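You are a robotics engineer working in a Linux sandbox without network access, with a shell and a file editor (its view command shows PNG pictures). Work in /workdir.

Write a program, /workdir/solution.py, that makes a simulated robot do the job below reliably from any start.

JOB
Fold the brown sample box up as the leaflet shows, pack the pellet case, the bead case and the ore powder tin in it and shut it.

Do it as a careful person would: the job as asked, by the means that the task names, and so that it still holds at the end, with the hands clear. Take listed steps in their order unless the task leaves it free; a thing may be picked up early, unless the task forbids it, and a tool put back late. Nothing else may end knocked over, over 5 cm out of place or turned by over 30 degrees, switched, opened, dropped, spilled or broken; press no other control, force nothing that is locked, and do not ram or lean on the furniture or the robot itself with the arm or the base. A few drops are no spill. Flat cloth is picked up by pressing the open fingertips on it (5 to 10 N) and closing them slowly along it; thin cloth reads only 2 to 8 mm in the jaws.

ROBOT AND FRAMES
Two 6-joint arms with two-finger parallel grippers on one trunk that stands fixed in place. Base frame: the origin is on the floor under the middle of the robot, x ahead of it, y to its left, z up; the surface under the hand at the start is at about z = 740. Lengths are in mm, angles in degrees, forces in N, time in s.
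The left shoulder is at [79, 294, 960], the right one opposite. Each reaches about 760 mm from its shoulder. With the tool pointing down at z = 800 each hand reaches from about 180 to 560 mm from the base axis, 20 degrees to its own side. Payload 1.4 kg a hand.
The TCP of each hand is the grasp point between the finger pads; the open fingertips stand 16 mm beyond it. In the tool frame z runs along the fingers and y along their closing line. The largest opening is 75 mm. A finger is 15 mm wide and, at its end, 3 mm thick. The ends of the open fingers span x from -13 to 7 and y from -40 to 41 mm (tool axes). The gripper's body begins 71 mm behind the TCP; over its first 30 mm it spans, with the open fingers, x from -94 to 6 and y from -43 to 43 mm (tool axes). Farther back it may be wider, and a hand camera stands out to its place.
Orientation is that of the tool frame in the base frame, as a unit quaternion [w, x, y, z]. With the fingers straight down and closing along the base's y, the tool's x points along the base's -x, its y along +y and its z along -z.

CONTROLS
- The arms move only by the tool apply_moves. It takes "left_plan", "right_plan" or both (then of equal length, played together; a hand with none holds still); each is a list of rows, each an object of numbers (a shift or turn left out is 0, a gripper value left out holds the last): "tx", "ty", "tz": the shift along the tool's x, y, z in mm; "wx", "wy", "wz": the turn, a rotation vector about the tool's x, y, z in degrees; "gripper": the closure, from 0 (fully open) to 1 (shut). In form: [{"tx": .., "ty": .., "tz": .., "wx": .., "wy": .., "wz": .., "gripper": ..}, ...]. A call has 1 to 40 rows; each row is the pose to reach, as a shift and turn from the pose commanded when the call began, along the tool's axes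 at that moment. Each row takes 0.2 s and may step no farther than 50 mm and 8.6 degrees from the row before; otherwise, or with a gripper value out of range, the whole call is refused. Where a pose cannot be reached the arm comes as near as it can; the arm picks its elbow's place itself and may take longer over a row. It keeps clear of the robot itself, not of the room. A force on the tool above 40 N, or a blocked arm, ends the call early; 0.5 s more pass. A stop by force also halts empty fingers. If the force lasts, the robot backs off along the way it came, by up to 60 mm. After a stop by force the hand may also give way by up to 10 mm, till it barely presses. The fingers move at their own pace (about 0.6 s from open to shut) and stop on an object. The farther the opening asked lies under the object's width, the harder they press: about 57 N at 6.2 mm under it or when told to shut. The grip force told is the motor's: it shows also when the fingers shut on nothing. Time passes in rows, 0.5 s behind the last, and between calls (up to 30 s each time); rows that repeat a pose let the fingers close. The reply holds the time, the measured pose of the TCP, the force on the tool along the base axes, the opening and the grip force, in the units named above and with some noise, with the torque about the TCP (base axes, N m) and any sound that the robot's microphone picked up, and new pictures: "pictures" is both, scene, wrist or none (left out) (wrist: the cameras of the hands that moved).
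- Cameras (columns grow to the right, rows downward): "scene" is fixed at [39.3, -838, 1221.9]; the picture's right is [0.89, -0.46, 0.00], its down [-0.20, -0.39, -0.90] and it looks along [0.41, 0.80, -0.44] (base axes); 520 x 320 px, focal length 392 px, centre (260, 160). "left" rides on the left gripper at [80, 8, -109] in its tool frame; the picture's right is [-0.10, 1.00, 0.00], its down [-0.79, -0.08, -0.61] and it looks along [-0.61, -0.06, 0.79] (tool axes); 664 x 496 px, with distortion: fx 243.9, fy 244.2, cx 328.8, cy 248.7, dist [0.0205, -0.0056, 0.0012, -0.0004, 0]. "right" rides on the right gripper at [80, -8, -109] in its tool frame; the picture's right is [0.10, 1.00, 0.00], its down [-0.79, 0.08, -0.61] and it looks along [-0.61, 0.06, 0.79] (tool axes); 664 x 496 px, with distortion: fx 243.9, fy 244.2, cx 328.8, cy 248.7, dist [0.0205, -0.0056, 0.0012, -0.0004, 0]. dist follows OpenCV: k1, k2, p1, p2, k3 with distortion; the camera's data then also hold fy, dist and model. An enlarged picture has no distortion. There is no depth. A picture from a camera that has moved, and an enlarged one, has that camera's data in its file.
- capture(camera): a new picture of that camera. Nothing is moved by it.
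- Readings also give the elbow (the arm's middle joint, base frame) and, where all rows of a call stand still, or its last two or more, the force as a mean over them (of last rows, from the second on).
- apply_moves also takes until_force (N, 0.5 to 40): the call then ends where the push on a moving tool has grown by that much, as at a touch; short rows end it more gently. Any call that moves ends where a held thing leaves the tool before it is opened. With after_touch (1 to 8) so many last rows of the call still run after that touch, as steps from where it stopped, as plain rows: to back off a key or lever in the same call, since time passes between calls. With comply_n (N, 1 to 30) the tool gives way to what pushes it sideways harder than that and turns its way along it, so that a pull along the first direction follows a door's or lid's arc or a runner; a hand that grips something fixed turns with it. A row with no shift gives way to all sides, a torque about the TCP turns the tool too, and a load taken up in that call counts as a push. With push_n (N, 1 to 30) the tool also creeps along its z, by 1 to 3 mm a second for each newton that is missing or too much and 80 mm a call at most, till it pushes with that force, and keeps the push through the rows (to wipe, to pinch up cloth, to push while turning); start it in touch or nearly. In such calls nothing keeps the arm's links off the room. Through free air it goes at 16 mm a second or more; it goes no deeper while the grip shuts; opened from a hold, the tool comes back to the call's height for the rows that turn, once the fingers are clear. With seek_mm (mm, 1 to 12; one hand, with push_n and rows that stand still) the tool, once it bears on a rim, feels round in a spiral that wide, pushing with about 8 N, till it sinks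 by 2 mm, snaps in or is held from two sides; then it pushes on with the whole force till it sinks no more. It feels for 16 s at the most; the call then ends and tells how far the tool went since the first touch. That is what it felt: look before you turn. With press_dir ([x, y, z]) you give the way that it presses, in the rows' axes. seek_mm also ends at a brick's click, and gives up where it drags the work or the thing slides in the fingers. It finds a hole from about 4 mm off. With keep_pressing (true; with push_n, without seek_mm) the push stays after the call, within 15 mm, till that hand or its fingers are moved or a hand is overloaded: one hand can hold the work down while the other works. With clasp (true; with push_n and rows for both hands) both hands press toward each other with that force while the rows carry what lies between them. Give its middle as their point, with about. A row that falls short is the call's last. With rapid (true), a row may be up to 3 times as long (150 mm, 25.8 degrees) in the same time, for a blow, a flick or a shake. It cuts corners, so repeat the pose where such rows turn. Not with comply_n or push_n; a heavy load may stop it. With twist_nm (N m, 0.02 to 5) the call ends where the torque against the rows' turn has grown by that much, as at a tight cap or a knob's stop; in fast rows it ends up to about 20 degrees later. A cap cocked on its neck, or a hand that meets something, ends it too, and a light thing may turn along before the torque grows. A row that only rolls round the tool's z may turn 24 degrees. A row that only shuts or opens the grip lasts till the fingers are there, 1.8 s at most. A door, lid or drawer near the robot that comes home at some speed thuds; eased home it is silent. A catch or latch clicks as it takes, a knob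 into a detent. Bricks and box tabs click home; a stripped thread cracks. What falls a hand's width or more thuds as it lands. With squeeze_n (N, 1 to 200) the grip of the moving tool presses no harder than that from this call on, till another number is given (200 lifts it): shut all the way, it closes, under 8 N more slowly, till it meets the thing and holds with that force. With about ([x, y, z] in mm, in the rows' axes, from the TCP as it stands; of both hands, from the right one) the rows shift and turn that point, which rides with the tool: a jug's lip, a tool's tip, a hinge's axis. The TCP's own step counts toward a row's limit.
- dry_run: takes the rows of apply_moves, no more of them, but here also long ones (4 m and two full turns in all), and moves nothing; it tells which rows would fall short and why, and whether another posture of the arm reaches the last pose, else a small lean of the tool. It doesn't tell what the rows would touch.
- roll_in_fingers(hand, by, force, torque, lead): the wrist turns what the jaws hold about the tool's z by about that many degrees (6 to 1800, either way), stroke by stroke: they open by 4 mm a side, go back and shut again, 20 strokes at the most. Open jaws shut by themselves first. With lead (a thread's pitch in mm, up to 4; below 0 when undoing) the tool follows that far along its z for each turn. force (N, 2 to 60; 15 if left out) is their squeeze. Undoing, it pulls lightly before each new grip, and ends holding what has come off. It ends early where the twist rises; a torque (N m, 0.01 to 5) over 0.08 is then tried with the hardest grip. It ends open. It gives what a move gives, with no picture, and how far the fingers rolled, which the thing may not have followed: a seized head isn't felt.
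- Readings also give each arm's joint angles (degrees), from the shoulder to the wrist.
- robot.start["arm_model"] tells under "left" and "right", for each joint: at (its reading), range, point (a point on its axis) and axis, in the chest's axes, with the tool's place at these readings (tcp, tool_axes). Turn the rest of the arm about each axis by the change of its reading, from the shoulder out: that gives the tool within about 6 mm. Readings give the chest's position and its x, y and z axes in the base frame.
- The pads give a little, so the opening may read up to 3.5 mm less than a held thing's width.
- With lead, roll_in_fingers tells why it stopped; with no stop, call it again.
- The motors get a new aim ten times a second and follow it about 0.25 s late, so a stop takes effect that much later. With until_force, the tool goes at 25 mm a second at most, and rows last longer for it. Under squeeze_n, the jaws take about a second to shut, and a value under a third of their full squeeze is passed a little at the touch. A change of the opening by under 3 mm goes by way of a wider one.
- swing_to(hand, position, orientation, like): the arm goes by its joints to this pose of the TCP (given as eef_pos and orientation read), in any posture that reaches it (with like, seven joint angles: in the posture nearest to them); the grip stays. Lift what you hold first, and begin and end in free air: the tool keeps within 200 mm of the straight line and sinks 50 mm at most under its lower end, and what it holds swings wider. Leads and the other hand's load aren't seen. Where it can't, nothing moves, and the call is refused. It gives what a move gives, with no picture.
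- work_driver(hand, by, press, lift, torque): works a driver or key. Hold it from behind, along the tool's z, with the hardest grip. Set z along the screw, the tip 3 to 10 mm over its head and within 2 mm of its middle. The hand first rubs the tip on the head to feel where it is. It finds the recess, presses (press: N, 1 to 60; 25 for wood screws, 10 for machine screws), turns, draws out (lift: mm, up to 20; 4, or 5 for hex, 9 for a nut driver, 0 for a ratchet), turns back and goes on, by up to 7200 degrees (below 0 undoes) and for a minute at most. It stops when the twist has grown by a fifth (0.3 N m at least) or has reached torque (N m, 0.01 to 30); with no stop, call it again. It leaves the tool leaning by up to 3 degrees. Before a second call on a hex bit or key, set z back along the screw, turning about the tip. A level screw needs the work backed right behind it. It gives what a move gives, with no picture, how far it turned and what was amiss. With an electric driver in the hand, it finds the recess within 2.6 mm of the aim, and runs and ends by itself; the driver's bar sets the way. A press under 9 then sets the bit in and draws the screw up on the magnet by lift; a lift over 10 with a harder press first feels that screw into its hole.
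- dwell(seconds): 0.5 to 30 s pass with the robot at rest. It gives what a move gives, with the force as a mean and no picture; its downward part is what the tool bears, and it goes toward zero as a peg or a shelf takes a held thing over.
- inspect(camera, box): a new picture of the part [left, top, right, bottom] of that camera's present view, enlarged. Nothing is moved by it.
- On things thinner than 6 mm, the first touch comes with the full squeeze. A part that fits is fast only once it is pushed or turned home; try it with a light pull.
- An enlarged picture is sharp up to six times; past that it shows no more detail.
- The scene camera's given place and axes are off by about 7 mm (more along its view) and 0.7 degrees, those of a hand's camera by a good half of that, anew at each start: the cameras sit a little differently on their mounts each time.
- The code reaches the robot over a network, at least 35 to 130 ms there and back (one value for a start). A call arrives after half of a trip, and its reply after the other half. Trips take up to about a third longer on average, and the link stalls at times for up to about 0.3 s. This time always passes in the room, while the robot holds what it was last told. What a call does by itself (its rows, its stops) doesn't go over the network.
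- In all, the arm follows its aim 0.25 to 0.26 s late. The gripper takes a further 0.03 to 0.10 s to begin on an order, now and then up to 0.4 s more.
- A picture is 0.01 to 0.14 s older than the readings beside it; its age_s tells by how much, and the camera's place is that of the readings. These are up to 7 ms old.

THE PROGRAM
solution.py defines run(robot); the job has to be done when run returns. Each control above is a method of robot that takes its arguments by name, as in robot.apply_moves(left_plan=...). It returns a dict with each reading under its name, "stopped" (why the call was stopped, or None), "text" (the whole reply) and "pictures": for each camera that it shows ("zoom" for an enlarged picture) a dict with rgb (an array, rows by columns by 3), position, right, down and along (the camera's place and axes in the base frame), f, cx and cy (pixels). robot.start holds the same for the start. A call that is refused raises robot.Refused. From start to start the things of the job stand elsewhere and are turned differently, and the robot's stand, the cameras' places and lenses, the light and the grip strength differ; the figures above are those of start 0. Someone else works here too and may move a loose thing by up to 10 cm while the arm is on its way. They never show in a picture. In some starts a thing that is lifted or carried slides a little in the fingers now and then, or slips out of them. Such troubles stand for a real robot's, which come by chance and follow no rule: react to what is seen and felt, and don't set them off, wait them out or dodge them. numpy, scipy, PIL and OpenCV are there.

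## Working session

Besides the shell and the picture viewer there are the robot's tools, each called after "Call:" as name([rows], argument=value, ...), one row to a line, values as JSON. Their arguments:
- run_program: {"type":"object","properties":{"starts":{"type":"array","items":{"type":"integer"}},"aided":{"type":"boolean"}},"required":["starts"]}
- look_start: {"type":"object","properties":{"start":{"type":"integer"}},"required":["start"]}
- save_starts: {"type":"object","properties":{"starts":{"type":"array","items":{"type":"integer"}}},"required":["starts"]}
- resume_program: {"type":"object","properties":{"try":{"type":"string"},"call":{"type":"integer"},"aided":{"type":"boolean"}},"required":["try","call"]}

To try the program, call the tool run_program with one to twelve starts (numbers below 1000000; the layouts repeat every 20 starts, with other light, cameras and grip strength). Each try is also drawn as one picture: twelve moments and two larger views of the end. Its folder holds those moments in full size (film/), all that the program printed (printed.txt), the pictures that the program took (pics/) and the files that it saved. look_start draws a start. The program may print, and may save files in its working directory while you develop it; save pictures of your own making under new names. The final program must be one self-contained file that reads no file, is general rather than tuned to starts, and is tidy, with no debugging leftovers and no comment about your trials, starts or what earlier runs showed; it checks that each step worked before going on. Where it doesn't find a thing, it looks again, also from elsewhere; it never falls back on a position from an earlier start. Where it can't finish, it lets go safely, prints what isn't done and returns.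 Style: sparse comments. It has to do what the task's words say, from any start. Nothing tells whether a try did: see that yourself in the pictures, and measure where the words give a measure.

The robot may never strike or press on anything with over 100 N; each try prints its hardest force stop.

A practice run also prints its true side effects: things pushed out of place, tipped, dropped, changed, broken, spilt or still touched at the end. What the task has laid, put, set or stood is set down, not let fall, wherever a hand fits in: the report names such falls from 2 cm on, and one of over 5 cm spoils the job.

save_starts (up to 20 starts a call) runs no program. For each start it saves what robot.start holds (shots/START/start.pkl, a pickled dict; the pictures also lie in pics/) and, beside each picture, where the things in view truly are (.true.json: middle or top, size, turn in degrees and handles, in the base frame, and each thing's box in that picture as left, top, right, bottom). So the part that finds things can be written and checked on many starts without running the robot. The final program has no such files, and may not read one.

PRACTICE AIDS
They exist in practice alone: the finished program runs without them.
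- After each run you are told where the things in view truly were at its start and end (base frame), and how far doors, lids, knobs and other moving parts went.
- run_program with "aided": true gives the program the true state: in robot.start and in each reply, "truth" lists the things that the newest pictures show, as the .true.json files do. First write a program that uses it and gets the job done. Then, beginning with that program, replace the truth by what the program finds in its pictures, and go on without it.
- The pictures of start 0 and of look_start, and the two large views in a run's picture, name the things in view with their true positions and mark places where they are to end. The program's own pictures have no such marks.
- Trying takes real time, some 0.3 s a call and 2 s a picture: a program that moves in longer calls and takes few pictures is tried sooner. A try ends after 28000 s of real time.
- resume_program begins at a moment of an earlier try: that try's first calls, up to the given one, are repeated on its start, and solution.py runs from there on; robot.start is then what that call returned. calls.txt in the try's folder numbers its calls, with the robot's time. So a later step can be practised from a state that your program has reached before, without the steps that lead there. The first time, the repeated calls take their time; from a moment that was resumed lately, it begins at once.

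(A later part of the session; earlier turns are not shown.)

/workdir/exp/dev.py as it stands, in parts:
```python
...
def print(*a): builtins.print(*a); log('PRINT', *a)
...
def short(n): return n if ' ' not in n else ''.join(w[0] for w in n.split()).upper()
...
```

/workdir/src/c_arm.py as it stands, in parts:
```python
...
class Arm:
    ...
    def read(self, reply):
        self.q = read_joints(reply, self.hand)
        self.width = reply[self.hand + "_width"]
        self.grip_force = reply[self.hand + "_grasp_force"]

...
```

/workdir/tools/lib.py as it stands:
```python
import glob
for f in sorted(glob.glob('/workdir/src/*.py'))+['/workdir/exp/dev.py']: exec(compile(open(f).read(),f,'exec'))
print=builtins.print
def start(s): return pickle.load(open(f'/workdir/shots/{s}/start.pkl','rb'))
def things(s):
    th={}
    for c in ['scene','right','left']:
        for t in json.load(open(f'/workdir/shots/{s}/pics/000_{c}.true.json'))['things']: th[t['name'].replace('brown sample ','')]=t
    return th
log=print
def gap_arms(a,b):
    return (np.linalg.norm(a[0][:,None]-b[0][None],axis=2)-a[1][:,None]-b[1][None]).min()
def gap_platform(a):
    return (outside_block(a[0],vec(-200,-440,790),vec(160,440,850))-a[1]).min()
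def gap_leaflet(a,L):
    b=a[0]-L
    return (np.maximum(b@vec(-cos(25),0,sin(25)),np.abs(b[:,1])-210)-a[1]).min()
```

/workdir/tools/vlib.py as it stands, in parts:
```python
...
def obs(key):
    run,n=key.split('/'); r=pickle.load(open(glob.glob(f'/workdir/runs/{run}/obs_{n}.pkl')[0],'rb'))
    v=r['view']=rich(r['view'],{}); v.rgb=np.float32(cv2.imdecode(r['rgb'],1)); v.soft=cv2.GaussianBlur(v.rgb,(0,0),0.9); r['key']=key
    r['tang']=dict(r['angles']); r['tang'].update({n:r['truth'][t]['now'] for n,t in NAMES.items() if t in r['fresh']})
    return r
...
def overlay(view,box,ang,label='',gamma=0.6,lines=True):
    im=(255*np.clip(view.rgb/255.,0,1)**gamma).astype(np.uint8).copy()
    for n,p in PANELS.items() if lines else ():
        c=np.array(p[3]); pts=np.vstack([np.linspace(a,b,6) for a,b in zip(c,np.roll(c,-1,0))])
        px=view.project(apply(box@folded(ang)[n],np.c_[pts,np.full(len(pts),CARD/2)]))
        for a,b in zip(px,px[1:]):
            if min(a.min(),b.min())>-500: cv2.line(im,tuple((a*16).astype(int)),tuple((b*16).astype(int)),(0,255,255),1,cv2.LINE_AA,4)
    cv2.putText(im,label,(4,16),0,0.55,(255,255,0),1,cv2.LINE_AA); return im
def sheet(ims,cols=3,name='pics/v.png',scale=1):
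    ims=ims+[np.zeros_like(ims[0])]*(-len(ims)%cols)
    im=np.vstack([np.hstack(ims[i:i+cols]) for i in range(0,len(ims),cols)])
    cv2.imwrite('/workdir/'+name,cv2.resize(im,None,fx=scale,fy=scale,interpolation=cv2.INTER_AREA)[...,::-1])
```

```bash
cd /workdir && grep -n "shut_lid" runs/063_start20/all.txt | head -40 | cut -c1-330
```

```text
368:== shut_lid #425 t810 06:31:21 
369:#426 t813 shut_lid:1306 l [31.  83.4 97.1] e [ 1.  -2.9  7.1] r3 F [-0. -1. -4.] w 39.9 g 0 ft [-1. -0.  0.]
370:#427 t816 shut_lid:1307 l [29.7 85.3 42.5] e [-0.3 -1.   3.5] r0 F [ 0. -0. -0.] w 8.6 g 57 ft [-2.  1.  0.]
371:#428 t817 shut_lid:1309 l [29.5 85.8 41. ] e [-0.5 -0.5  2. ] r0 F [ 0. -0. -5.] w 8.6 g 57 ft [ 1. -1.  4.]
372:#429 t822 shut_lid:1312 r [  21.1 -335.6  159. ] e [ 1.1 -0.2 -0.4] r5 F [ 0. -1.  1.] w 0.0 g 40 ft [-2.  2.  1.]
373:#430 t825 shut_lid:1313 r [  18.6 -289.6   57.4] e [-1.4  0.8 -2.1] r0 F [0. 0. 0.] w 0.0 g 39 ft [ 4. -5. -2.]
374:#431 t830 shut_lid:1314 r [ 18.6 -53.3 191.1] e [-1.4 -0.3  0.5] r0 F [ 0.  1. -1.] w 0.0 g 40 ft [ 0. -2.  0.]
375:#432 t833 shut_lid:1315 l [28.  81.8 52.7] e [-2.   0.4 -3.2] r1 F [ 1. -0.  2.] w 27.5 g 0 ft [ 1. -0. -0.]
376:#433 t836 shut_lid:1317 r [ 26.1  18.  164.4] e [ 6.1 -3.3 25.5] r4 F [  3.  10. -12.] w 0.0 g 40 ft [-4. -8. 12.]
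377:#434 t837 shut_lid:1318 l [ 27.1 100.3  78.3] e [-2.9 -1.  -3.7] r0 F [0. 1. 2.] w 0.0 g 44 ft [ 2. -2. -1.]
378:#435 t838 shut_lid:1319 r [ 30.3  43.2 126.7] e [10.3  4.6 19.5] r4 F [ 0.  3. -7.] w 0.0 g 40 ft [-1. -2.  8.]
379:#436 t839 shut_lid:1320 l [31.6 79.7 78.4] e [ 1.6  8.8 -3.8] r2 F [ 0. -5. -3.] w 0.0 g 44 ft [-4.  6. -1.]
380:#437 t841 shut_lid:1321 l [39.8 76.8 75.3] e [ 9.8  2.8 12.7] r2 F [-1. -4. -3.] w 0.0 g 44 ft [-3.  5.  5.]
381:#437 t841 shut_lid:1321 r [ 33.2  48.8 125.7] e [13.2  3.5 41.6] r7 F [  3.   9. -15.] w 0.0 g 39 ft [-4. -9. 16.]
382:#438 t842 shut_lid:1322 l [ 28.1 118.3  79.2] e [-1.9 -1.  -0.8] r0 F [-0.  1.  1.] w 0.0 g 44 ft [ 4. -1. -2.]
383:#439 t844 shut_lid:1323 r [ 42.4  60.2 102.9] e [22.4 12.2 44.6] r9 F [  2.   6. -17.] w 0.0 g 40 ft [-2. -6. 15.]
384:#440 t847 shut_lid:1324 r [ 20.   27.  124.6] e [ 0.  -2.  -2.5] r1 F [-1. -1.  2.] w 0.0 g 40 ft [-1.  0. -1.]
385:#441 t852 shut_lid:1326 l [ -8.7  62.3 149.8] e [ 1.3  2.3 -0.2] r0 F [-0.  0.  0.] w 0.0 g 44 ft [-2.  3. -1.]
386:#441 t852 shut_lid:1326 r [ -49.2 -321.1  225.2] e [0.8 1.3 0.2] r0 F [ 0. -0.  3.] w 75.0 g 0 ft [ 0. -0. -2.]
387:#443 t853 shut_lid:1327 l [ 446.9 -229.7    7.6] e [  27.9 -245.7    3.6]  s0.44 d2.5 back=90(44) lid=35(20) NW=88(74)
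388:#443 t853 shut_lid:1327 l [ 446.7 -228.5    7.9] e [  27.7 -244.5    3.9]  s0.54 d2.3 back=3(44) lid=106(20) flap=87(88) FW=44(88) NW=80(74)
389:#444 t858 shut_lid:1327 l [ -9.   61.5 149.5] e [ 1.   1.5 -0.5] r0 F [-0.  0.  0.] w 0.0 g 44 ft [-4.  3. -1.]
390:#446 t859 shut_lid:1327 l [ 432.2 -101.3    5.1] e [  13.2 -117.3    1.1]  s0.43 d1.7 back=90(44) lid=112(20) NW=87(74)
391:#446 t859 shut_lid:1327 l [ 445.8 -228.3    8. ] e [  26.8 -244.3    4. ]  s0.52 d4.0 back=1(44) lid=107(20) flap=82(88) FW=47(88) NW=80(74)
392:#447 t867 shut_lid:1327 l [-10.2  78.7 147.6] e [-0.2 -1.3 -2.4] r0 F [ 0. -0.  1.] w 0.0 g 44 ft [ 1. -1.  0.]
393:#449 t868 shut_lid:1327 l [419.5 -90.5  -5.3] e [   0.5 -106.5   -9.3]  s0.21 d10.5 back=90(44) lid=105(20) NW=88(74)
394:#449 t868 shut_lid:1327 l [419.  -88.7  -5.6] e [  -0.  -104.7   -9.6]  s0.27 d12.1 back=74(44) lid=28(20) flap=89(88) FW=112(88) NW=112(74)
398:== shut_lid #450 t873 06:33:22 
399:#451 t878 shut_lid:1306 l [27.6 87.4 83.6] e [-2.4  1.1 -6.4] r1 F [0. 0. 2.] w 39.9 g 0 ft [ 5. -3. -0.]
400:#452 t881 shut_lid:1307 l [30.9 85.6 44.8] e [ 0.9 -0.7  5.8] r0 F [ 0. -0. -1.] w 0.0 g 44 ft [-2.  1. -0.]
405:== shut_lid #454 t884 06:33:33 
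406:#455 t885 shut_lid:1306 l [30.3 85.7 91.3] e [ 0.3 -0.6  1.3] r2 F [0. 0. 3.] w 39.9 g 0 ft [-0. -0. -1.]
407:#456 t888 shut_lid:1307 l [32.3 84.5 45.9] e [ 2.3 -1.8  6.9] r1 F [ 0. -0. -1.] w 0.0 g 43 ft [ 1. -0.  1.]
412:== shut_lid #458 t890 06:33:40 
413:#459 t892 shut_lid:1306 l [29.8 86.8 90.5] e [-0.2  0.5  0.5] r2 F [0. 0. 3.] w 39.9 g 0 ft [ 3. -2.  0.]
414:#460 t895 shut_lid:1307 l [30.4 86.6 41.9] e [0.4 0.3 2.9] r0 F [ 0. -0.  0.] w 0.0 g 44 ft [-3.  3.  0.]
420:== shut_lid #463 t899 06:33:48 
421:#464 t900 shut_lid:1306 l [25.9 88.8 88.2] e [-4.1  2.5 -1.8] r1 F [-0.  1.  3.] w 39.9 g 0 ft [-2.  3. -0.]
422:#465 t903 shut_lid:1307 l [34.6 82.8 49.9] e [ 4.6 -3.5 10.9] r2 F [-0.  0. -2.] w 0.0 g 44 ft [-2.  2. -0.]
```

```bash
cd /workdir && ls runs/063_start20/film runs/063_start20/pics | tail -30; grep -n "shut_lid" runs/063_start13/all.txt | head -20 | cut -c1-200; sed -n 355,368p runs/063_start20/all.txt | cut -c1-200; cat tools/vlib.py; cat src/cb_box.py
```

```text
432_left.json
432_left.png
435_left.json
435_left.png
439_left.json
439_left.png
445_left.json
445_left.png
450_left.json
450_left.png
457_left.json
457_left.png
460_left.json
460_left.png
464_left.json
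464_left.png
471_left.json
471_left.png
474_left.json
474_left.png
476_left.json
476_left.png
495_left.json
495_left.png
498_left.json
498_left.png
501_left.json
501_left.png
520_scene.json
520_scene.png
466:== shut_lid #479 t948 06:35:23 
467:#480 t952 shut_lid:1306 l [30.8 80.8 90.4] e [ 0.8 -5.5  0.4] r1 F [ 0. -0. -2.] w 40.0 g 0 ft [-5.  4. -1.]
468:#481 t955 shut_lid:1307 l [27.9 83.1 35. ] e [-2.1 -3.2 -4. ] r1 F [ 0. -0. -2.] w 8.6 g 56 ft [-5.  3.  1.]
469:#482 t956 shut_lid:1309 l [28.5 83.4 34.1] e [-1.5 -2.9 -4.9] r1 F [ 0. -0. -8.] w 8.6 g 56 ft [ 3. -2.  7.]
470:#483 t960 shut_lid:1312 r [  21.2 -336.4  157.4] e [ 1.2 -0.4 -0.4] r4 F [ 0. -1.  1.] w 0.0 g 40 ft [-2.  2. -0.]
471:#484 t964 shut_lid:1313 r [  19.1 -291.1   56.9] e [-0.9 -0.  -0.8] r1 F [ 1.  1. -0.] w 0.0 g 40 ft [ 2. -4. -2.]
472:#485 t969 shut_lid:1314 r [ 20.5 -54.2 191.1] e [ 0.5 -1.1  0.6] r0 F [ 1.  2. -2.] w 0.0 g 40 ft [ 2. -3.  1.]
473:#486 t972 shut_lid:1315 l [28.7 78.  51.3] e [-1.3 -3.4 -4.6] r0 F [0. 1. 3.] w 28.0 g 0 ft [ 1.  0. -0.]
474:#487 t974 shut_lid:1317 r [ 27.7  20.8 168.1] e [ 7.7 -0.4 29.2] r4 F [  3.  10. -11.] w 0.0 g 40 ft [-4. -7. 12.]
475:#488 t976 shut_lid:1318 l [28.2 97.4 76.9] e [-1.8 -3.9 -5.1] r1 F [0. 2. 2.] w 0.0 g 42 ft [ 3.  0. -1.]
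476:#489 t977 shut_lid:1319 r [ 35.   44.2 131.5] e [15.   5.5 24.2] r5 F [ 1.  4. -8.] w 0.0 g 40 ft [ 0. -3.  7.]
477:#490 t978 shut_lid:1320 l [32.1 81.1 65. ] e [  2.1  10.2 -17.3] r3 F [-0. -4. -0.] w 0.0 g 42 ft [-1.  6. -3.]
478:#491 t980 shut_lid:1321 l [32.5 77.  57.2] e [ 2.5  3.  -5.4] r2 F [-0. -2. -0.] w 0.0 g 42 ft [-0.  3.  1.]
479:#491 t980 shut_lid:1321 r [ 38.6  50.2 124.1] e [18.6  4.8 40. ] r7 F [  3.  10. -14.] w 0.0 g 40 ft [-2. -8. 14.]
480:#492 t982 shut_lid:1322 l [ 30.4 115.6  76.4] e [ 0.4 -3.7 -3.6] r1 F [-0.  2.  1.] w 0.0 g 42 ft [ 3. -0. -2.]
481:#493 t983 shut_lid:1323 r [46.5 54.9 99.4] e [26.5  6.9 41.1] r8 F [  2.   8. -17.] w 0.0 g 40 ft [-2. -7. 17.]
482:#494 t986 shut_lid:1324 r [ 22.2  28.  125.3] e [ 2.2 -0.9 -1.8] r1 F [-1. -1.  2.] w 0.0 g 40 ft [-1.  0. -1.]
483:#495 t992 shut_lid:1326 l [ -8.3  57.9 151.4] e [ 1.7 -2.1  1.4] r1 F [0. 1. 2.] w 0.0 g 42 ft [-1.  2. -2.]
484:#495 t992 shut_lid:1326 r [ -26.3 -323.6  226. ] e [1.6 0.1 1. ] r0 F [-0. -0.  3.] w 75.0 g 0 ft [-1.  1. -1.]
485:#497 t993 shut_lid:1327 l [ 439.6 -233.7   11.6] e [  46.6 -251.7   -0.4]  s0.59 d2.6 back=90(44) lid=36(19)
#411 t788 travel:949 l [-37.2 322.7  90.5] e [-0.5 -3.3  0.5] r1 F [ 0.  0. -1.] w 75.0 g 0 ft [ 3. -2. -0.]
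#413 t790 pellet case [372.6 229.4   0. ] e [ 2.6 -1.6] uv [-39.1 328.4]
#414 t792 carry:1432 l [-42.  326.4   5.1] e [-2.9 -2.  -0.9] r0 F [ 1.  0. -5.] w 75.0 g 0 ft [-1.  0.  1.]
#415 t794 carry:1433 l [-41.9 327.    3.7] e [-2.8 -1.4 -2.3] r0 F [ 0.  0. -3.] w 49.6 g 28 ft [-1. -1.  2.]
#416 t799 carry:1443 l [-36.3  34.   74.2] e [-0.3  3.  -1.8] r1 F [0. 0. 0.] w 49.6 g 28 ft [-4.  6. -1.]
#417 t801 carry:1447 l [-37.8  35.    7.7] e [-1.8  4.  -0.2] r1 F [ 1. -0. -4.] w 49.6 g 28 ft [-1.  0.  5.]
#418 t804 carry:1450 l [-35.6  32.1 100. ] e [0.4 1.1 0.1] r0 F [-0.  0.  3.] w 63.6 g 0 ft [ 0.  0. -2.]
#420 t805 pellet case [379.  -63.4   0. ] e [ 8.  -2.4] uv [-28.5  35.7]
#421 t808 travel:949 l [-11.1  58.  150.9] e [-1.1 -2.   0.9] r0 F [ 0. -0. -2.] w 0.0 g 44 ft [ 2. -3.  1.]
#423 t809 pack:1483 l [406.2 -98.6  -1.1] e [ 3.2 -1.6 -1.1]  s0.83 d1.2
#425 t810 pellet case [375.8 -66.2   0. ] e [ 4.8 -5.2] uv [-31.   31.8]
#425 t810 bead case [ 407.4 -139.4   39. ] e [ 4.4 -3.4] uv [  2.  -40.8]
#425 t810 ore powder tin [442.4 -67.    0. ] e [ 6.4 -4. ] uv [35.6 32.3]
== shut_lid #425 t810 06:31:21 
exec(open('/workdir/tools/lib.py').read())
def obs(key):
    run,n=key.split('/'); r=pickle.load(open(glob.glob(f'/workdir/runs/{run}/obs_{n}.pkl')[0],'rb'))
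    v=r['view']=rich(r['view'],{}); v.rgb=np.float32(cv2.imdecode(r['rgb'],1)); v.soft=cv2.GaussianBlur(v.rgb,(0,0),0.9); r['key']=key
    r['tang']=dict(r['angles']); r['tang'].update({n:r['truth'][t]['now'] for n,t in NAMES.items() if t in r['fresh']})
    return r
def allobs(pat='*'): return [f'{f.split("/")[3]}/{f.split("_")[-1][:-4]}' for f in sorted(glob.glob(f'/workdir/runs/{pat}/obs_*.pkl'),key=lambda f:(f.split("/")[3],int(f.split("_")[-1][:-4])))]
def overlay(view,box,ang,label='',gamma=0.6,lines=True):
    im=(255*np.clip(view.rgb/255.,0,1)**gamma).astype(np.uint8).copy()
    for n,p in PANELS.items() if lines else ():
        c=np.array(p[3]); pts=np.vstack([np.linspace(a,b,6) for a,b in zip(c,np.roll(c,-1,0))])
        px=view.project(apply(box@folded(ang)[n],np.c_[pts,np.full(len(pts),CARD/2)]))
        for a,b in zip(px,px[1:]):
            if min(a.min(),b.min())>-500: cv2.line(im,tuple((a*16).astype(int)),tuple((b*16).astype(int)),(0,255,255),1,cv2.LINE_AA,4)
    cv2.putText(im,label,(4,16),0,0.55,(255,255,0),1,cv2.LINE_AA); return im
def sheet(ims,cols=3,name='pics/v.png',scale=1):
    ims=ims+[np.zeros_like(ims[0])]*(-len(ims)%cols)
    im=np.vstack([np.hstack(ims[i:i+cols]) for i in range(0,len(ims),cols)])
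    cv2.imwrite('/workdir/'+name,cv2.resize(im,None,fx=scale,fy=scale,interpolation=cv2.INTER_AREA)[...,::-1])


CARD = 2.9
# The box frame: origin under the floor's middle, x away from the robot, y toward the front wall.
# For each panel of the flat blank: its parent, a point of its crease, the way outward from there, its corners.
PANELS = {
    "floor": (None, (0, 0), (1, 0), [(84.4, -89.3), (84.4, 89.3), (-84.4, 89.3), (-84.4, -89.3)]),
    "front": ("floor", (0, 89.3), (0, 1), [(86, 89.3), (86, 142.6), (-86, 142.6), (-86, 89.3)]),
    "top": ("front", (0, 142.6), (0, 1), [(81, 142.6), (81, 148.6), (-81, 148.6), (-81, 142.6)]),
    "inner": ("top", (0, 148.6), (0, 1), [(80.9, 148.6), (78.1, 199.2), (-78.1, 199.2), (-80.9, 148.6)]),
    "back": ("floor", (0, -89.3), (0, -1), [(-86, -89.3), (-86, -142.7), (86, -142.7), (86, -89.3)]),
    "lid": ("back", (0, -142.7), (0, -1), [(-78.6, -142.7), (-78.6, -310), (78.6, -310), (78.6, -142.7)]),
    "flap": ("lid", (0, -310), (0, -1), [(-74.2, -310), (-62.8, -353.5), (62.8, -353.5), (74.2, -310)])}
SIDES = {"far": 1, "near": -1}
ENDS = {"front": 1, "back": -1}
for side, u in SIDES.items():
    PANELS[side + " side"] = ("floor", (u * 84.4, 0), (u, 0),
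                              (vec((84.4, -85.5), (136.5, -85.5), (136.5, 85.5), (84.4, 85.5)) * (u, 1))[::u])
    PANELS[side + " wing"] = ("lid", (u * 78.6, -241), (u, 0),
                              (vec((78.6, -302.8), (124, -284.8), (124, -197.5), (118.1, -185), (109.4, -170),
                                   (97.8, -156), (86, -149), (78.6, -149)) * (u, 1))[::u])
    for end, v in ENDS.items():
        PANELS[f"{side} {end} ear"] = (side + " side", (u * 111, v * 85.5), (0, v),
                                       (vec((134.6, 85.5), (134.6, 125.2), (124.5, 145.2), (87.5, 145.2),
                                            (87.5, 85.5)) * (u, v))[::u * v])


def flat_crease(name):
    """A crease's frame in the flat blank: x outward over the panel, y along the crease, z up."""
    _, point, outward, _ = PANELS[name]
    return pose(np.column_stack([(*outward, 0), np.cross(Z, (*outward, 0)), Z]), (*point, CARD / 2))


CREASES = {name: flat_crease(name) for name in PANELS}
HINGES = list(PANELS)[1:]


def folded(angles):
    """For each panel, what takes its points from the flat blank to where the folds put them."""
    frames = {"floor": np.eye(4)}
    for name in HINGES:
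        frames[name] = frames[PANELS[name][0]] @ hinge(CREASES[name][:3, 3], -CREASES[name][:3, 1], angles.get(name, 0))
    return frames


def borne_by(name, apart_from=()):
    """A panel and those that hang on it."""
    children = [child for child in HINGES if PANELS[child][0] == name and child not in apart_from]
    return [name] + [panel for child in children for panel in borne_by(child, apart_from)]
```

```bash
cd /workdir && ls runs/063_start20/film; cat > /tmp/v.py <<'E'
exec(open('/workdir/tools/vlib.py').read())
ims=[]
for k in ('063_start20/423','063_start20/443','063_start13/477','063_start13/497'):
    r=obs(k); print(k,{short(n):round(a) for n,a in r['tang'].items()})
    ims.append(overlay(r['view'],r['box'],r['tang'],k,lines=False))
sheet(ims,2)
E
python3 /tmp/v.py; grep -h "PEEK\|FS=" runs/053*/out.txt | tail -22 | cut -c1-260
```

```text
00_0s.png
01_41s.png
02_82s.png
03_108s.png
04_158s.png
05_222s.png
06_312s.png
07_435s.png
08_601s.png
09_707s.png
10_830s.png
11_905s.png
063_start20/423 {'front': 90, 'top': 80, 'inner': 99, 'back': 24, 'lid': 0, 'flap': 85, 'FS': 91, 'FW': 85, 'FFE': 90, 'FBE': 89, 'NS': 91, 'NW': 83, 'NFE': 90, 'NBE': 88}
063_start20/443 {'front': 86, 'top': 81, 'inner': 98, 'back': 44, 'lid': 20, 'flap': 88, 'FS': 91, 'FW': 88, 'FFE': 89, 'FBE': 89, 'NS': 89, 'NW': 74, 'NFE': 89, 'NBE': 88}
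063_start13/477 {'front': 90, 'top': 82, 'inner': 97, 'back': 23, 'lid': 0, 'flap': 86, 'FS': 91, 'FW': 84, 'FFE': 90, 'FBE': 89, 'NS': 91, 'NW': 82, 'NFE': 90, 'NBE': 88}
063_start13/497 {'front': 90, 'top': 82, 'inner': 97, 'back': 44, 'lid': 19, 'flap': 87, 'FS': 90, 'FW': 81, 'FFE': 89, 'FBE': 89, 'NS': 91, 'NW': 79, 'NFE': 89, 'NBE': 89}
```

View /workdir/pics/v.png

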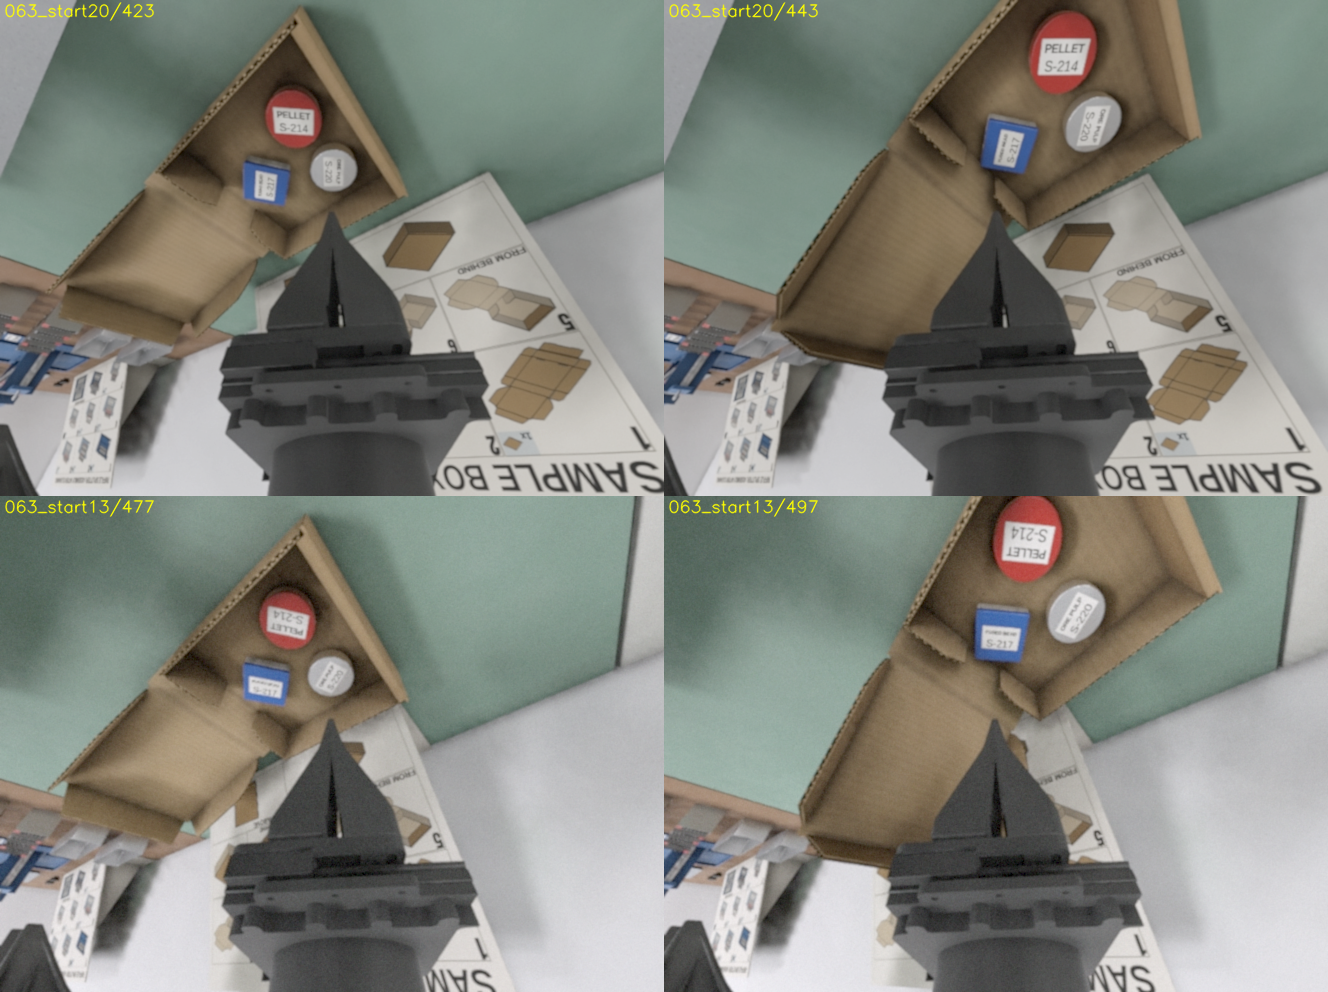

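```bash
cd /workdir && ls runs/053*/ runs/052*/ | head -50; tail -30 runs/053*/out.txt | cut -c1-260; grep -n "W=\|flap=" runs/063_start20/out.txt | cut -c1-160 | head -24
```

```text
runs/052_start0/:
calls.txt
film
film.png
obs_371.pkl
obs_378.pkl
obs_406.pkl
out.txt
pics
printed.txt
solution.py
state_366.pkl
state_368.pkl
state_371.pkl
state_378.pkl
state_383.pkl
state_385.pkl
state_387.pkl
state_389.pkl
state_391.pkl
state_393.pkl
state_395.pkl
state_398.pkl
state_400.pkl
state_402.pkl
state_404.pkl
state_406.pkl

runs/053_start0/:
calls.txt
film
film.png
obs_400.pkl
obs_402.pkl
out.txt
pics
printed.txt
solution.py
state_385.pkl
state_388.pkl
state_390.pkl
state_392.pkl
state_394.pkl
state_396.pkl
state_398.pkl
state_400.pkl
state_402.pkl
#384  r tip [ 19.7  21.5 135.6] err [-0.3  0.2 -3.3] rot [0.9 0.7 0.1] push [ 0.6  2.5 -4.1] w 0.0 ft 3
   #385  t 732.4 box [389.0, -89.0, 742.0] -178.0 0 Rs=88.7 Ls=90.2 Lbe=90 fw=89.6 top=79.8 iw=99.3 bw=90.5 lid=53.8 Rw=86.7 Lw=91.3 flap=84.6
#387  r tip [ 18.1  38.2 103.4] err [-1.9 -0.4 -3.9] rot [0.8 0.9 0.2] push [ 0.8  2.5 -4.4] w 0.0 ft 2
   #388  t 735.0 box [388.0, -90.0, 741.0] -178.0 0 Rs=88.7 Ls=90.2 Lbe=90 fw=89.6 top=79.8 iw=99.3 bw=90.5 lid=69.6 Rw=87.2 Lw=91.3 flap=84.6
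#389  l tip [30.7 70.8 80.7] err [ 0.7 -0.  -1.6] rot [-0.5 -0.4 -0.4] push [ 0.1 -2.6 -1.3] w 0.0 ft 4
   #390  t 736.3 box [388.0, -90.0, 741.0] -178.0 0 Rs=88.7 Ls=90.2 Lbe=90 fw=89.6 top=79.8 iw=99.3 bw=90.4 lid=69.6 Rw=87.2 Lw=91.3 flap=112.2
#391  l tip [26.  71.4 60.3] err [-4.  -2.5 -2.2] rot [-0.1  0.2 -0.7] push [ 0.5 -0.1  0.7] w 0.0 ft 1
#391  r tip [16.1 43.  77.5] err [-3.9 -2.4 -6.6] rot [ 0.2  1.5 -0.2] push [ 0.8  2.5 -4.4] w 0.0 ft 3
   #392  t 738.0 box [386.0, -93.0, 741.0] -178.0 0 Rs=88.8 Ls=90.2 Lbe=90 fw=89.6 top=79.8 iw=99.3 bw=90.4 lid=81 Rw=87.6 Lw=91.3 flap=111.4
   #394  t 739.6 box [386.0, -93.0, 741.0] -178.0 0 Rs=88.9 Ls=90.2 Lbe=90 fw=89.6 top=79.8 iw=99.3 bw=90.4 lid=81 Rw=87.6 Lw=91.3 flap=96.1
#395 2 r tip [15.9 46.1 52.3] err [-4.1 -1.9 -6. ] rot [-0.   1.5 -0.4] push [ 0.7  1.7 -4.2] w 0.0 ft 3
   #396  t 740.9 box [386.0, -92.0, 741.0] -178.0 0 Rs=89.4 Ls=90.2 Lbe=90 fw=89.6 top=79.8 iw=99.3 bw=90.5 lid=91.8 Rw=88 Lw=91.3 flap=88.9
#397 6 r tip [16.6 45.5 51.8] err [-3.4 -2.5 -6.5] rot [-0.3  1.2 -0.5] push [ 0.3  1.4 -7.8] w 0.0 ft 8
   #398  t 741.9 box [386.0, -92.0, 741.0] -178.0 0 Rs=89.5 Ls=90.2 Lbe=90 fw=89.6 top=79.8 iw=99.3 bw=90.5 lid=91.8 Rw=88 Lw=91.3 flap=88.9
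   #400 OBS t 745.6 box [386.0, -91.0, 741.0] -178.0 0 Rs=89.5 Ls=90.2 Lbe=90 fw=89.6 top=79.8 iw=99.3 bw=90.4 lid=91.8 Rw=88 Lw=91.3 flap=88.5
   #402 OBS t 756.2 box [386.0, -91.0, 741.0] -178.0 0 Rs=89.5 Ls=90.2 Lbe=90 fw=89.6 top=79.8 iw=99.3 bw=90.4 lid=91.8 Rw=88 Lw=91.3 flap=88.5
39:#225 t410 measure:1115 r [375.7 -98.4   1.2] e [ 2.7 -1.4  0.2]  s0.98 d1.6 flap=-0(0)
40:#233 t425 measure:1115 r [375.5 -96.9   1.4] e [ 2.5 -0.9 -0.6]  s0.98 d1.6 flap=18(17)
41:#244 t446 measure:1115 r [ 379.1 -100.     1.1] e [ 3.1 -1.   0.1]  s0.97 d1.5 flap=75(73)
42:#251 t462 measure:1115 r [ 379.5 -101.1    1.1] e [ 2.5 -1.1  0.1]  s0.98 d1.6 flap=89(88)
43:#254 t469 measure:1115 r [ 380.  -101.8    1.2] e [ 3.  -1.8  0.2]  s0.99 d1.4 FW=-1(0)
44:#262 t484 measure:1115 r [ 378.3 -100.5    0.4] e [ 3.3 -1.5 -0.6]  s0.99 d1.4 FW=17(18)
45:#273 t504 measure:1115 r [ 373.8 -102.6    0.5] e [ 2.8 -1.6 -0.5]  s0.98 d1.4 FW=71(73)
46:#280 t520 measure:1115 r [371.6 -99.   -1.3] e [ 3.6 -1.  -0.3]  s0.99 d1.4 FW=79(83)
47:#287 t537 measure:1115 r [370.6 -98.   -2.4] e [ 2.6 -1.   0.6]  s0.99 d1.4 FW=89(88)
49:#299 t559 measure:1115 r [400.3 -98.5  -0.9] e [ 2.3 -0.5  0.1]  s0.98 d1.5 NW=1(1)
50:#307 t574 measure:1115 r [402.9 -97.4  -0.1] e [ 3.9 -1.4 -0.1]  s0.98 d1.4 NW=7(6)
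51:#315 t589 measure:1115 r [405.1 -97.    0.5] e [ 5.1 -2.  -0.5]  s0.98 d1.4 NW=11(12)
52:#323 t604 measure:1115 r [404.9 -96.5   0.6] e [ 4.9 -1.5 -0.4]  s0.98 d1.5 NW=26(25)
53:#334 t625 measure:1115 r [404.7 -97.8   0.1] e [ 4.7 -1.8  0.1]  s0.98 d1.5 NW=71(71)
54:#341 t641 measure:1115 r [404.7 -97.3   0.5] e [ 3.7 -2.3 -0.5]  s0.99 d1.5 NW=88(83)
78:#443 t853 shut_lid:1327 l [ 446.9 -229.7    7.6] e [  27.9 -245.7    3.6]  s0.44 d2.5 back=90(44) lid=35(20) NW=88(74)
79:#443 t853 shut_lid:1327 l [ 446.7 -228.5    7.9] e [  27.7 -244.5    3.9]  s0.54 d2.3 back=3(44) lid=106(20) flap=87(88) FW=44(88) NW=80(74)
80:#446 t859 shut_lid:1327 l [ 432.2 -101.3    5.1] e [  13.2 -117.3    1.1]  s0.43 d1.7 back=90(44) lid=112(20) NW=87(74)
81:#446 t859 shut_lid:1327 l [ 445.8 -228.3    8. ] e [  26.8 -244.3    4. ]  s0.52 d4.0 back=1(44) lid=107(20) flap=82(88) FW=47(88) NW=80(74)
82:#449 t868 shut_lid:1327 l [419.5 -90.5  -5.3] e [   0.5 -106.5   -9.3]  s0.21 d10.5 back=90(44) lid=105(20) NW=88(74)
83:#449 t868 shut_lid:1327 l [419.  -88.7  -5.6] e [  -0.  -104.7   -9.6]  s0.27 d12.1 back=74(44) lid=28(20) flap=89(88) FW=112(88) NW=112(74)
96:   #467 run:1500 PEEK box 419,16,4 t0 inner=98 back=44 lid=20 flap=88 FS=91 FW=88 FBE=89 NS=89 NW=74 NBE=88
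```

```bash
cd /workdir; cat src/d_calib.py src/de_table.py src/b_view.py
```

```text
CELL = 5.0
GRID = np.stack(np.meshgrid(np.arange(0, 900, CELL), np.arange(-850, 500, CELL), [TABLE], indexing="ij"), -1)[:, :, 0]
# Half of the flat blank's outline in the box frame (origin under the floor's middle, y toward the front wall).
HALF_OUTLINE = np.array([
    (0, 199.2), (28, 199.2), (31, 202.1), (63, 202.1), (66, 199.2), (78.1, 199.2), (80.9, 148.6), (81, 143), (87, 143),
    (87.5, 145.2), (124.5, 145.2), (134.6, 125.2), (134.6, 85.5), (136.5, 85.5), (136.5, -85.5), (134.6, -85.5),
    (134.6, -125.2), (124.5, -145.2), (87.5, -145.2), (86, -149), (97.8, -156), (109.4, -170), (118.1, -185),
    (124, -197.5), (124, -284.8), (80, -302.3), (80, -309), (74.5, -309), (62.8, -353.5), (0, -353.5)])
OUTLINE = np.vstack([HALF_OUTLINE, HALF_OUTLINE[-2:0:-1] * (-1, 1)])


def along_edges(corners, spacing, margin=3.0):
    """Points along a closed polygon, with the direction of their edges."""
    points, directions = [], []
    for a, b in zip(corners, np.roll(corners, -1, axis=0)):
        length = np.linalg.norm(b - a)
        if length > 2 * margin + 2:
            for s in np.linspace(margin, length - margin, max(2, int(length / spacing))):
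                points.append(a + s * unit(b - a))
                directions.append(unit(b - a))
    return np.array(points), np.array(directions)


def across(view, camera, points, directions, reach):
    """Colour profiles across projected edges: pixels, normals, offsets along the normals, colours."""
    pixels = view.project(points, camera)
    tangents = view.project(points + directions, camera) - pixels
    tangents /= np.linalg.norm(tangents, axis=1, keepdims=True) + 1e-9
    normals = np.column_stack([-tangents[:, 1], tangents[:, 0]])
    offsets = np.arange(-reach - 4, reach + 4.01, 0.25)
    colours = 0
    for side in (-1, 0, 1):
        at = (pixels[:, None] + normals[:, None] * offsets[:, None] + side * tangents[:, None]).astype(np.float32)
        colours = colours + cv2.remap(view.rgb, at[..., 0], at[..., 1], cv2.INTER_LINEAR, borderMode=cv2.BORDER_REPLICATE) / 3
    return pixels, normals, offsets, colours


def is_card(rgb):
    r, g, b = np.moveaxis(np.asarray(rgb, float) + 3, -1, 0)
    return (r > 18) & (r > 1.08 * g) & (r < 1.7 * g) & (g > 1.12 * b) & (r > 1.35 * b) & (r / g < 1.12 * g / b)


def is_table(rgb):
    r, g, b = np.moveaxis(np.asarray(rgb, float), -1, 0)
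    return (g > 1.1 * r + 1.5) & (g > b)


def is_ground(rgb):
    """Table, or the grey of the floor and the robot."""
    return is_table(rgb) | (rgb[..., 0] < 1.15 * rgb[..., 2])


def card_border(view, camera, points, directions, reach):
    """Pixels and normals of an outline, how far along the normals the card ends, and where that was found."""
    pixels, normals, offsets, colours = across(view, camera, points, directions, reach)
    slope = ndimage.gaussian_filter1d(colours[..., 0] - colours[..., 1], 4, axis=1, order=1)
    slope *= is_card(np.roll(colours, -14, axis=1)) & is_ground(np.roll(colours, 14, axis=1))
    slope, offsets = slope[:, 16:-16], offsets[16:-16]
    gaps = offsets[slope.argmax(1)]
    return pixels, normals, gaps, (slope.max(1) > 0.6) & view.shows(pixels + normals * gaps[:, None])


def measure_mount(view):
    """The hand camera's offset on its mount, from the open fingers' outline, with the root of its information."""
    points, directions = [], []
    for side in (-1, 1):
        corners = (FINGER_OUTLINE + (0, view.width / 2, 0)) * (1, side, 1)
        for a, b, shares in zip(corners, corners[1:], (np.linspace(0.15, 0.92, 14), np.linspace(0.1, 0.9, 10), [0.5] * 3,
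                                                       (0.3, 0.5, 0.7), np.linspace(0.1, 0.9, 10))):
            points += [a + s * (b - a) for s in shares]
            directions += [side * unit(b - a)] * len(shares)
    points, directions, x = np.array(points), np.array(directions), np.zeros(6)
    every = np.arange(len(points))
    for reach in (12, 6, 3, 2):
        pixels, normals, offsets, colours = across(view, MOUNT[view.hand] @ nudge(x), points, directions, reach)
        slope = ndimage.gaussian_filter1d(colours.mean(2), 3, axis=1, order=1)
        best = slope[:, 16:-16].argmax(1) + 16
        found, good = pixels + normals * offsets[best, None], slope[every, best] > 1.0

        def misfit(x):
            gaps = ((view.project(points, MOUNT[view.hand] @ nudge(x)) - found) * normals).sum(1)
            return np.r_[gaps[good] / 0.3, x / ERROR_SPREAD[1]]
        x = least_squares(misfit, x, loss="soft_l1").x
    return x


def from_above(view, height=TABLE):
    """The picture's colours at the points of GRID; black where it doesn't show them."""
    return view.sample(view.soft, GRID + (0, 0, height - TABLE))


def best_match(evidence, outline, yaws):
    """Score and pose at which an outline covers most evidence, with least just around it."""
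    best = (-np.inf, None)
    for yaw in yaws:
        shape = np.zeros((171, 171), np.uint8)
        cv2.fillPoly(shape, [np.round((outline @ about(Z, yaw)[:2, :2].T)[:, ::-1] / CELL + 85).astype(np.int32)], 1)
        kernel = 2 * shape.astype(np.float32) - cv2.dilate(shape, np.ones((11, 11), np.uint8))
        score = cv2.filter2D(np.float32(evidence), -1, kernel, borderType=cv2.BORDER_CONSTANT) / shape.sum()
        cell = np.unravel_index(score.argmax(), score.shape)
        if score[cell] > best[0]:
            best = score[cell], pose(about(Z, yaw), GRID[cell])
    return best


def search_blank(views):
    """The flat blank's rough place."""
    evidence = sum(np.where(is_card(colours), 1, -1.0 * (colours.max(2) > 60)) for colours in map(from_above, views))
    return best_match(evidence, OUTLINE, range(-60, 61, 3))[1]


def camera_over_blank(view, guess):
    """The camera's pose in the flat blank's frame, with its covariance, or None."""
    flat, directions = along_edges(OUTLINE, 4)
    directions = np.column_stack([directions, np.zeros(len(flat))])
    near = ((guess[:2, 3] - flat) * np.cross(Z, directions)[:, :2]).sum(1) > 0
    points = np.column_stack([flat, np.where(near, CARD / 2, CARD)])
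    x = np.zeros(6)
    for reach in (30, 20, 12, 6, 3, 2):
        pixels, normals, gaps, good = card_border(view, guess @ nudge(x), points, directions, reach)
        found = pixels + normals * gaps[:, None]
        if good.sum() < 50:
            return None

        def misfit(x):
            gaps = ((view.project(points, guess @ nudge(x)) - found) * normals).sum(1)
            return np.r_[(gaps / np.where(near, 1.0, 0.35))[good], x / vec(20, 20, 20, 5, 5, 5) * max(1, reach / 2)]
        fit = least_squares(misfit, x, loss="soft_l1")
        x = fit.x
    if np.median(np.abs(fit.fun)) > 1:
        return None
    return guess @ nudge(x), 4 * np.linalg.inv(fit.jac.T @ fit.jac)


def on_table(x):
    return pose(about(Z, x[2]), (x[0], x[1], TABLE))


def table_place(T):
    return vec(T[0, 3], T[1, 3], np.degrees(np.arctan2(T[1, 0], T[0, 0])))


class Calibration:
    """Fits both arms' errors to pictures of the flat blank."""

    def __init__(self, arms):
        self.arms, self.sights, self.places = arms, [], []
        self.mounts = {hand: [] for hand in HANDS}

    def take(self, views):
        """Returns the blank's pose and corrects the views' places, or returns None if they don't agree."""
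        blank, sights = search_blank(views), []
        for view in views:
            self.mounts[view.hand].append(measure_mount(view))
            seen = (camera_over_blank(view, inverse(blank) @ view.pose)
                    or camera_over_blank(view, inverse(search_blank([view])) @ view.pose))
            if seen:
                spread = seen[1] + np.diag(vec(0.25, 0.25, 0.25, 0.06, 0.06, 0.06) ** 2)
                sights.append((view, len(self.places), seen[0], np.linalg.inv(np.linalg.cholesky(spread))))
        places = self.places + [table_place(blank)]
        while len(sights) > 0.7 * len(views):
            errors, places, misses = self.solve(self.sights + sights, places)
            if misses[-len(sights):].max() < 2.5:
                self.sights, self.places = self.sights + sights, list(places)
                for hand in HANDS:
                    self.arms[hand].errors = errors[hand]
                for view in views:
                    view.pose = self.camera(view, errors)
                return on_table(places[-1])
            sights.pop(misses[-len(sights):].argmax())
        return None

    def camera(self, view, errors):
        arm = self.arms[view.hand]
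        return arm.tool(view.q, view.heading, errors[view.hand]) @ arm.mount(errors[view.hand])

    def solve(self, sights, guesses):
        tips = vec((0, -OPEN / 2, 16), (0, OPEN / 2, 16))
        seen_tips = {hand: apply(inverse(MOUNT[hand] @ nudge(np.median(self.mounts[hand], axis=0))), tips) for hand in HANDS}

        def unpack(x):
            return dict(zip(HANDS, ERROR_MEAN + x[:72].reshape(2, 6, 6) * ERROR_SPREAD)), x[72:].reshape(-1, 3)

        def misfit(x):
            errors, places = unpack(x)
            parts = []
            for view, place, seen, weight in sights:
                gap = inverse(on_table(places[place]) @ seen) @ self.camera(view, errors)
                parts.append(weight @ np.r_[gap[:3, 3], np.degrees(cv2.Rodrigues(gap[:3, :3])[0][:, 0])])
            for hand, arm in self.arms.items():
                parts.append(((apply(inverse(arm.mount(errors[hand])), tips) - seen_tips[hand]) / (0.3, 0.3, 0.8)).ravel())
            return np.concatenate(parts + [x[:72], (places - guesses).ravel() / 100])
        known = [(self.arms[hand].errors - ERROR_MEAN) / ERROR_SPREAD for hand in HANDS]
        fit = least_squares(misfit, np.r_[np.ravel(known), np.ravel(guesses)], ftol=1e-3, max_nfev=12)
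        return *unpack(fit.x), np.sqrt((fit.fun[:6 * len(sights)].reshape(-1, 6) ** 2).mean(1))


CASE_HEIGHT = 18.0
LEAFLET_WIDTH = 420.0
LEAFLET_LEAN = 25.0


def is_red(rgb):
    return rgb[..., 0] > 1.9 * rgb[..., 1:].max(-1) + 3


def is_blue(rgb):
    return (rgb[..., 2] > 1.6 * rgb[..., 0] + 3) & (rgb[..., 2] > 1.2 * rgb[..., 1])


def is_pale(rgb):
    return (rgb.max(-1) < 1.25 * rgb.min(-1)) & (rgb[..., 1] > 35) & ~is_table(rgb)


# For each case: the colour of its lid, half its width, and whether it is square.
CASES = {"pellet case": (is_red, 25.5, False), "bead case": (is_blue, 24.5, True), "ore powder tin": (is_pale, 25.5, False)}


def case_rim(name, places, margin):
    """For each place (x, y, yaw), points that far outside the case and the normals there, as complex numbers."""
    _, half, square = CASES[name]
    rim = np.exp(1j * np.radians(np.arange(5, 360, 10)))
    normals = 1j ** np.round(np.angle(rim) / (np.pi / 2)) if square else rim
    rim = normals * (half + margin + 1j * half * np.angle(rim / normals))
    turns = np.exp(1j * np.radians(places[:, 2:]))
    return places[:, :1] + 1j * places[:, 1:2] + turns * rim, turns * normals


def find_case(name, view):
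    """A score up to 1, and the place (x, y, yaw) where the picture best shows the case."""
    own, ground = np.float32(CASES[name][0](view.soft)), np.float32(is_table(view.soft) | is_card(view.soft))
    other = np.float32(is_red(view.soft) | is_blue(view.soft)) * (1 - own)

    def share(image, places, margin, outline=True):
        flat, normals = case_rim(name, places, margin)
        low = outline & (((complex(*view.pose[:2, 3]) - flat) / normals).real > 0)
        return view.sample(image, np.stack([flat.real, flat.imag, TABLE + np.where(low, 2, CASE_HEIGHT)], -1)).mean(1)

    def score(places, slack):
        lid = np.minimum(1, 1.5 * share(own, places, -4, False)) - share(other, places, -4, False)
        return lid * share(ground, places, slack) - share(own, places, slack) / 2 - share(ground, places, -14, False)
    places = GRID[ndimage.uniform_filter(view.sample(own, GRID + CASE_HEIGHT * Z), 11) > 0.12] * (1, 1, 0)
    places = places[np.linalg.norm(places[:, :2] - view.pose[:2, 3], axis=1) < 2 * (view.pose[2, 3] - TABLE)]
    if not len(places):
        return 0.0, None
    place = places[score(places, 9).argmax()]
    for step, yaws in ((2.0, np.arange(-45, 45, 6)), (0.6, np.arange(-6, 7, 1.5))):
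        shifts = step * np.arange(-5, 6)
        places = place + np.stack(np.meshgrid(shifts, shifts, yaws if CASES[name][2] else 0), -1).reshape(-1, 3)
        place = places[sum(share(own, places, -margin, False) - share(own, places, margin) for margin in (1, 2, 4)).argmax()]
    return float(score(place[None], 5)[0]), place


def bare_table(views):
    """The cells of GRID where some picture shows the work table's top."""
    labels = ndimage.label(ndimage.binary_opening(np.any([is_table(from_above(view)) for view in views], axis=0), iterations=2))[0]
    return (np.bincount(labels.ravel())[labels] > 600) & (labels > 0)


def hull(cells):
    corners = cv2.convexHull(np.argwhere(cells.T).astype(np.int32))
    return cv2.fillConvexPoly(np.zeros(cells.shape, np.uint8), corners, 1) > 0


def find_leaflet(views, table):
    """The middle of the leaflet's foot, or None: a pale border of its width behind bare table."""
    pale = np.any([is_pale(from_above(view)) for view in views], axis=0) & ~table
    border = np.roll(table, 2, axis=0) & np.roll(pale, -1, axis=0) & np.roll(pale, -4, axis=0)
    score = ndimage.uniform_filter(border - 1.0 * (np.roll(table, -2, axis=0) | np.roll(pale, 2, axis=0)),
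                                   (3, int(LEAFLET_WIDTH / CELL)), mode="constant") * (np.abs(GRID[..., 1]) < 450)
    cell = np.unravel_index(score.argmax(), score.shape)
    return GRID[cell] - CELL / 2 * X if score[cell] > 0.25 else None


# One finger's outline as its hand camera sees it, in the tool frame with the jaws shut.
FINGER_OUTLINE = np.array([(6.81, 22.82, -51), (6.37, 6.99, -12.17), (6.08, 2.35, 15.19), (5.26, -0.04, 15.61),
                           (-6.79, -0.44, 14.52), (-46.21, 1.57, -31)])


class View:
    """A hand camera's picture, with its lens and its place."""

    def __init__(self, picture, arm):
        self.hand, self.q, self.heading, self.width, self.pose = arm.hand, arm.q, arm.heading, arm.width, arm.camera()
        self.rgb = np.array(picture["rgb"], np.float32)
        grey = self.rgb[-96:-6, 260:400].mean((0, 1)) + 1  # the gripper's body gives the white balance
        self.rgb *= grey[1] / grey
        self.soft = cv2.GaussianBlur(self.rgb, (0, 0), 0.9)
        self.f = vec(picture["f"], picture.get("fy", picture["f"]))
        self.centre = vec(picture["cx"], picture["cy"]) - 0.5
        self.dist = np.array(picture.get("dist", np.zeros(5)), float)

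    @cached_property
    def covered(self):
        covered = np.pad(np.zeros_like(self.rgb[6:-6, 6:-6, 0], np.uint8), 6, constant_values=1)
        for side in (-1, 1):
            corners = np.int32(self.project((FINGER_OUTLINE + self.width / 2 * Y) * (1, side, 1), MOUNT[self.hand]))
            cv2.polylines(cv2.fillPoly(covered, [corners], 1), [corners], True, 1, 20)
        return covered

    def pixels(self, points):
        """Pixels of points given in the camera's frame."""
        xy = np.clip(points[..., :2] / np.maximum(points[..., 2:], 1.0), -2, 2)
        x, y = xy[..., 0], xy[..., 1]
        k1, k2, p1, p2 = self.dist[:4]
        r2 = np.minimum(x * x + y * y, 3.5)
        gain = 1 + k1 * r2 + k2 * r2 * r2
        bent = np.stack([x * gain + 2 * p1 * x * y + p2 * (r2 + 2 * x * x),
                         y * gain + p1 * (r2 + 2 * y * y) + 2 * p2 * x * y], -1)
        return np.where(points[..., 2:] > 1.0, bent * self.f + self.centre, -1e3)

    def project(self, points, camera=None):
        return self.pixels(apply(inverse(self.pose if camera is None else camera), points))

    def sample(self, image, points):
        pixels = self.project(points).astype(np.float32).reshape(-1, points.shape[-2], 2)
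        return cv2.remap(image, pixels, None, cv2.INTER_LINEAR).reshape(points.shape[:-1] + image.shape[2:])

    def shows(self, pixels):
        """Whether the pixels lie in the picture and beside the fingers."""
        columns, rows = np.int32(np.clip(pixels, 0, np.subtract(self.covered.shape[::-1], 1))).T
        return self.covered[rows, columns] == 0
```

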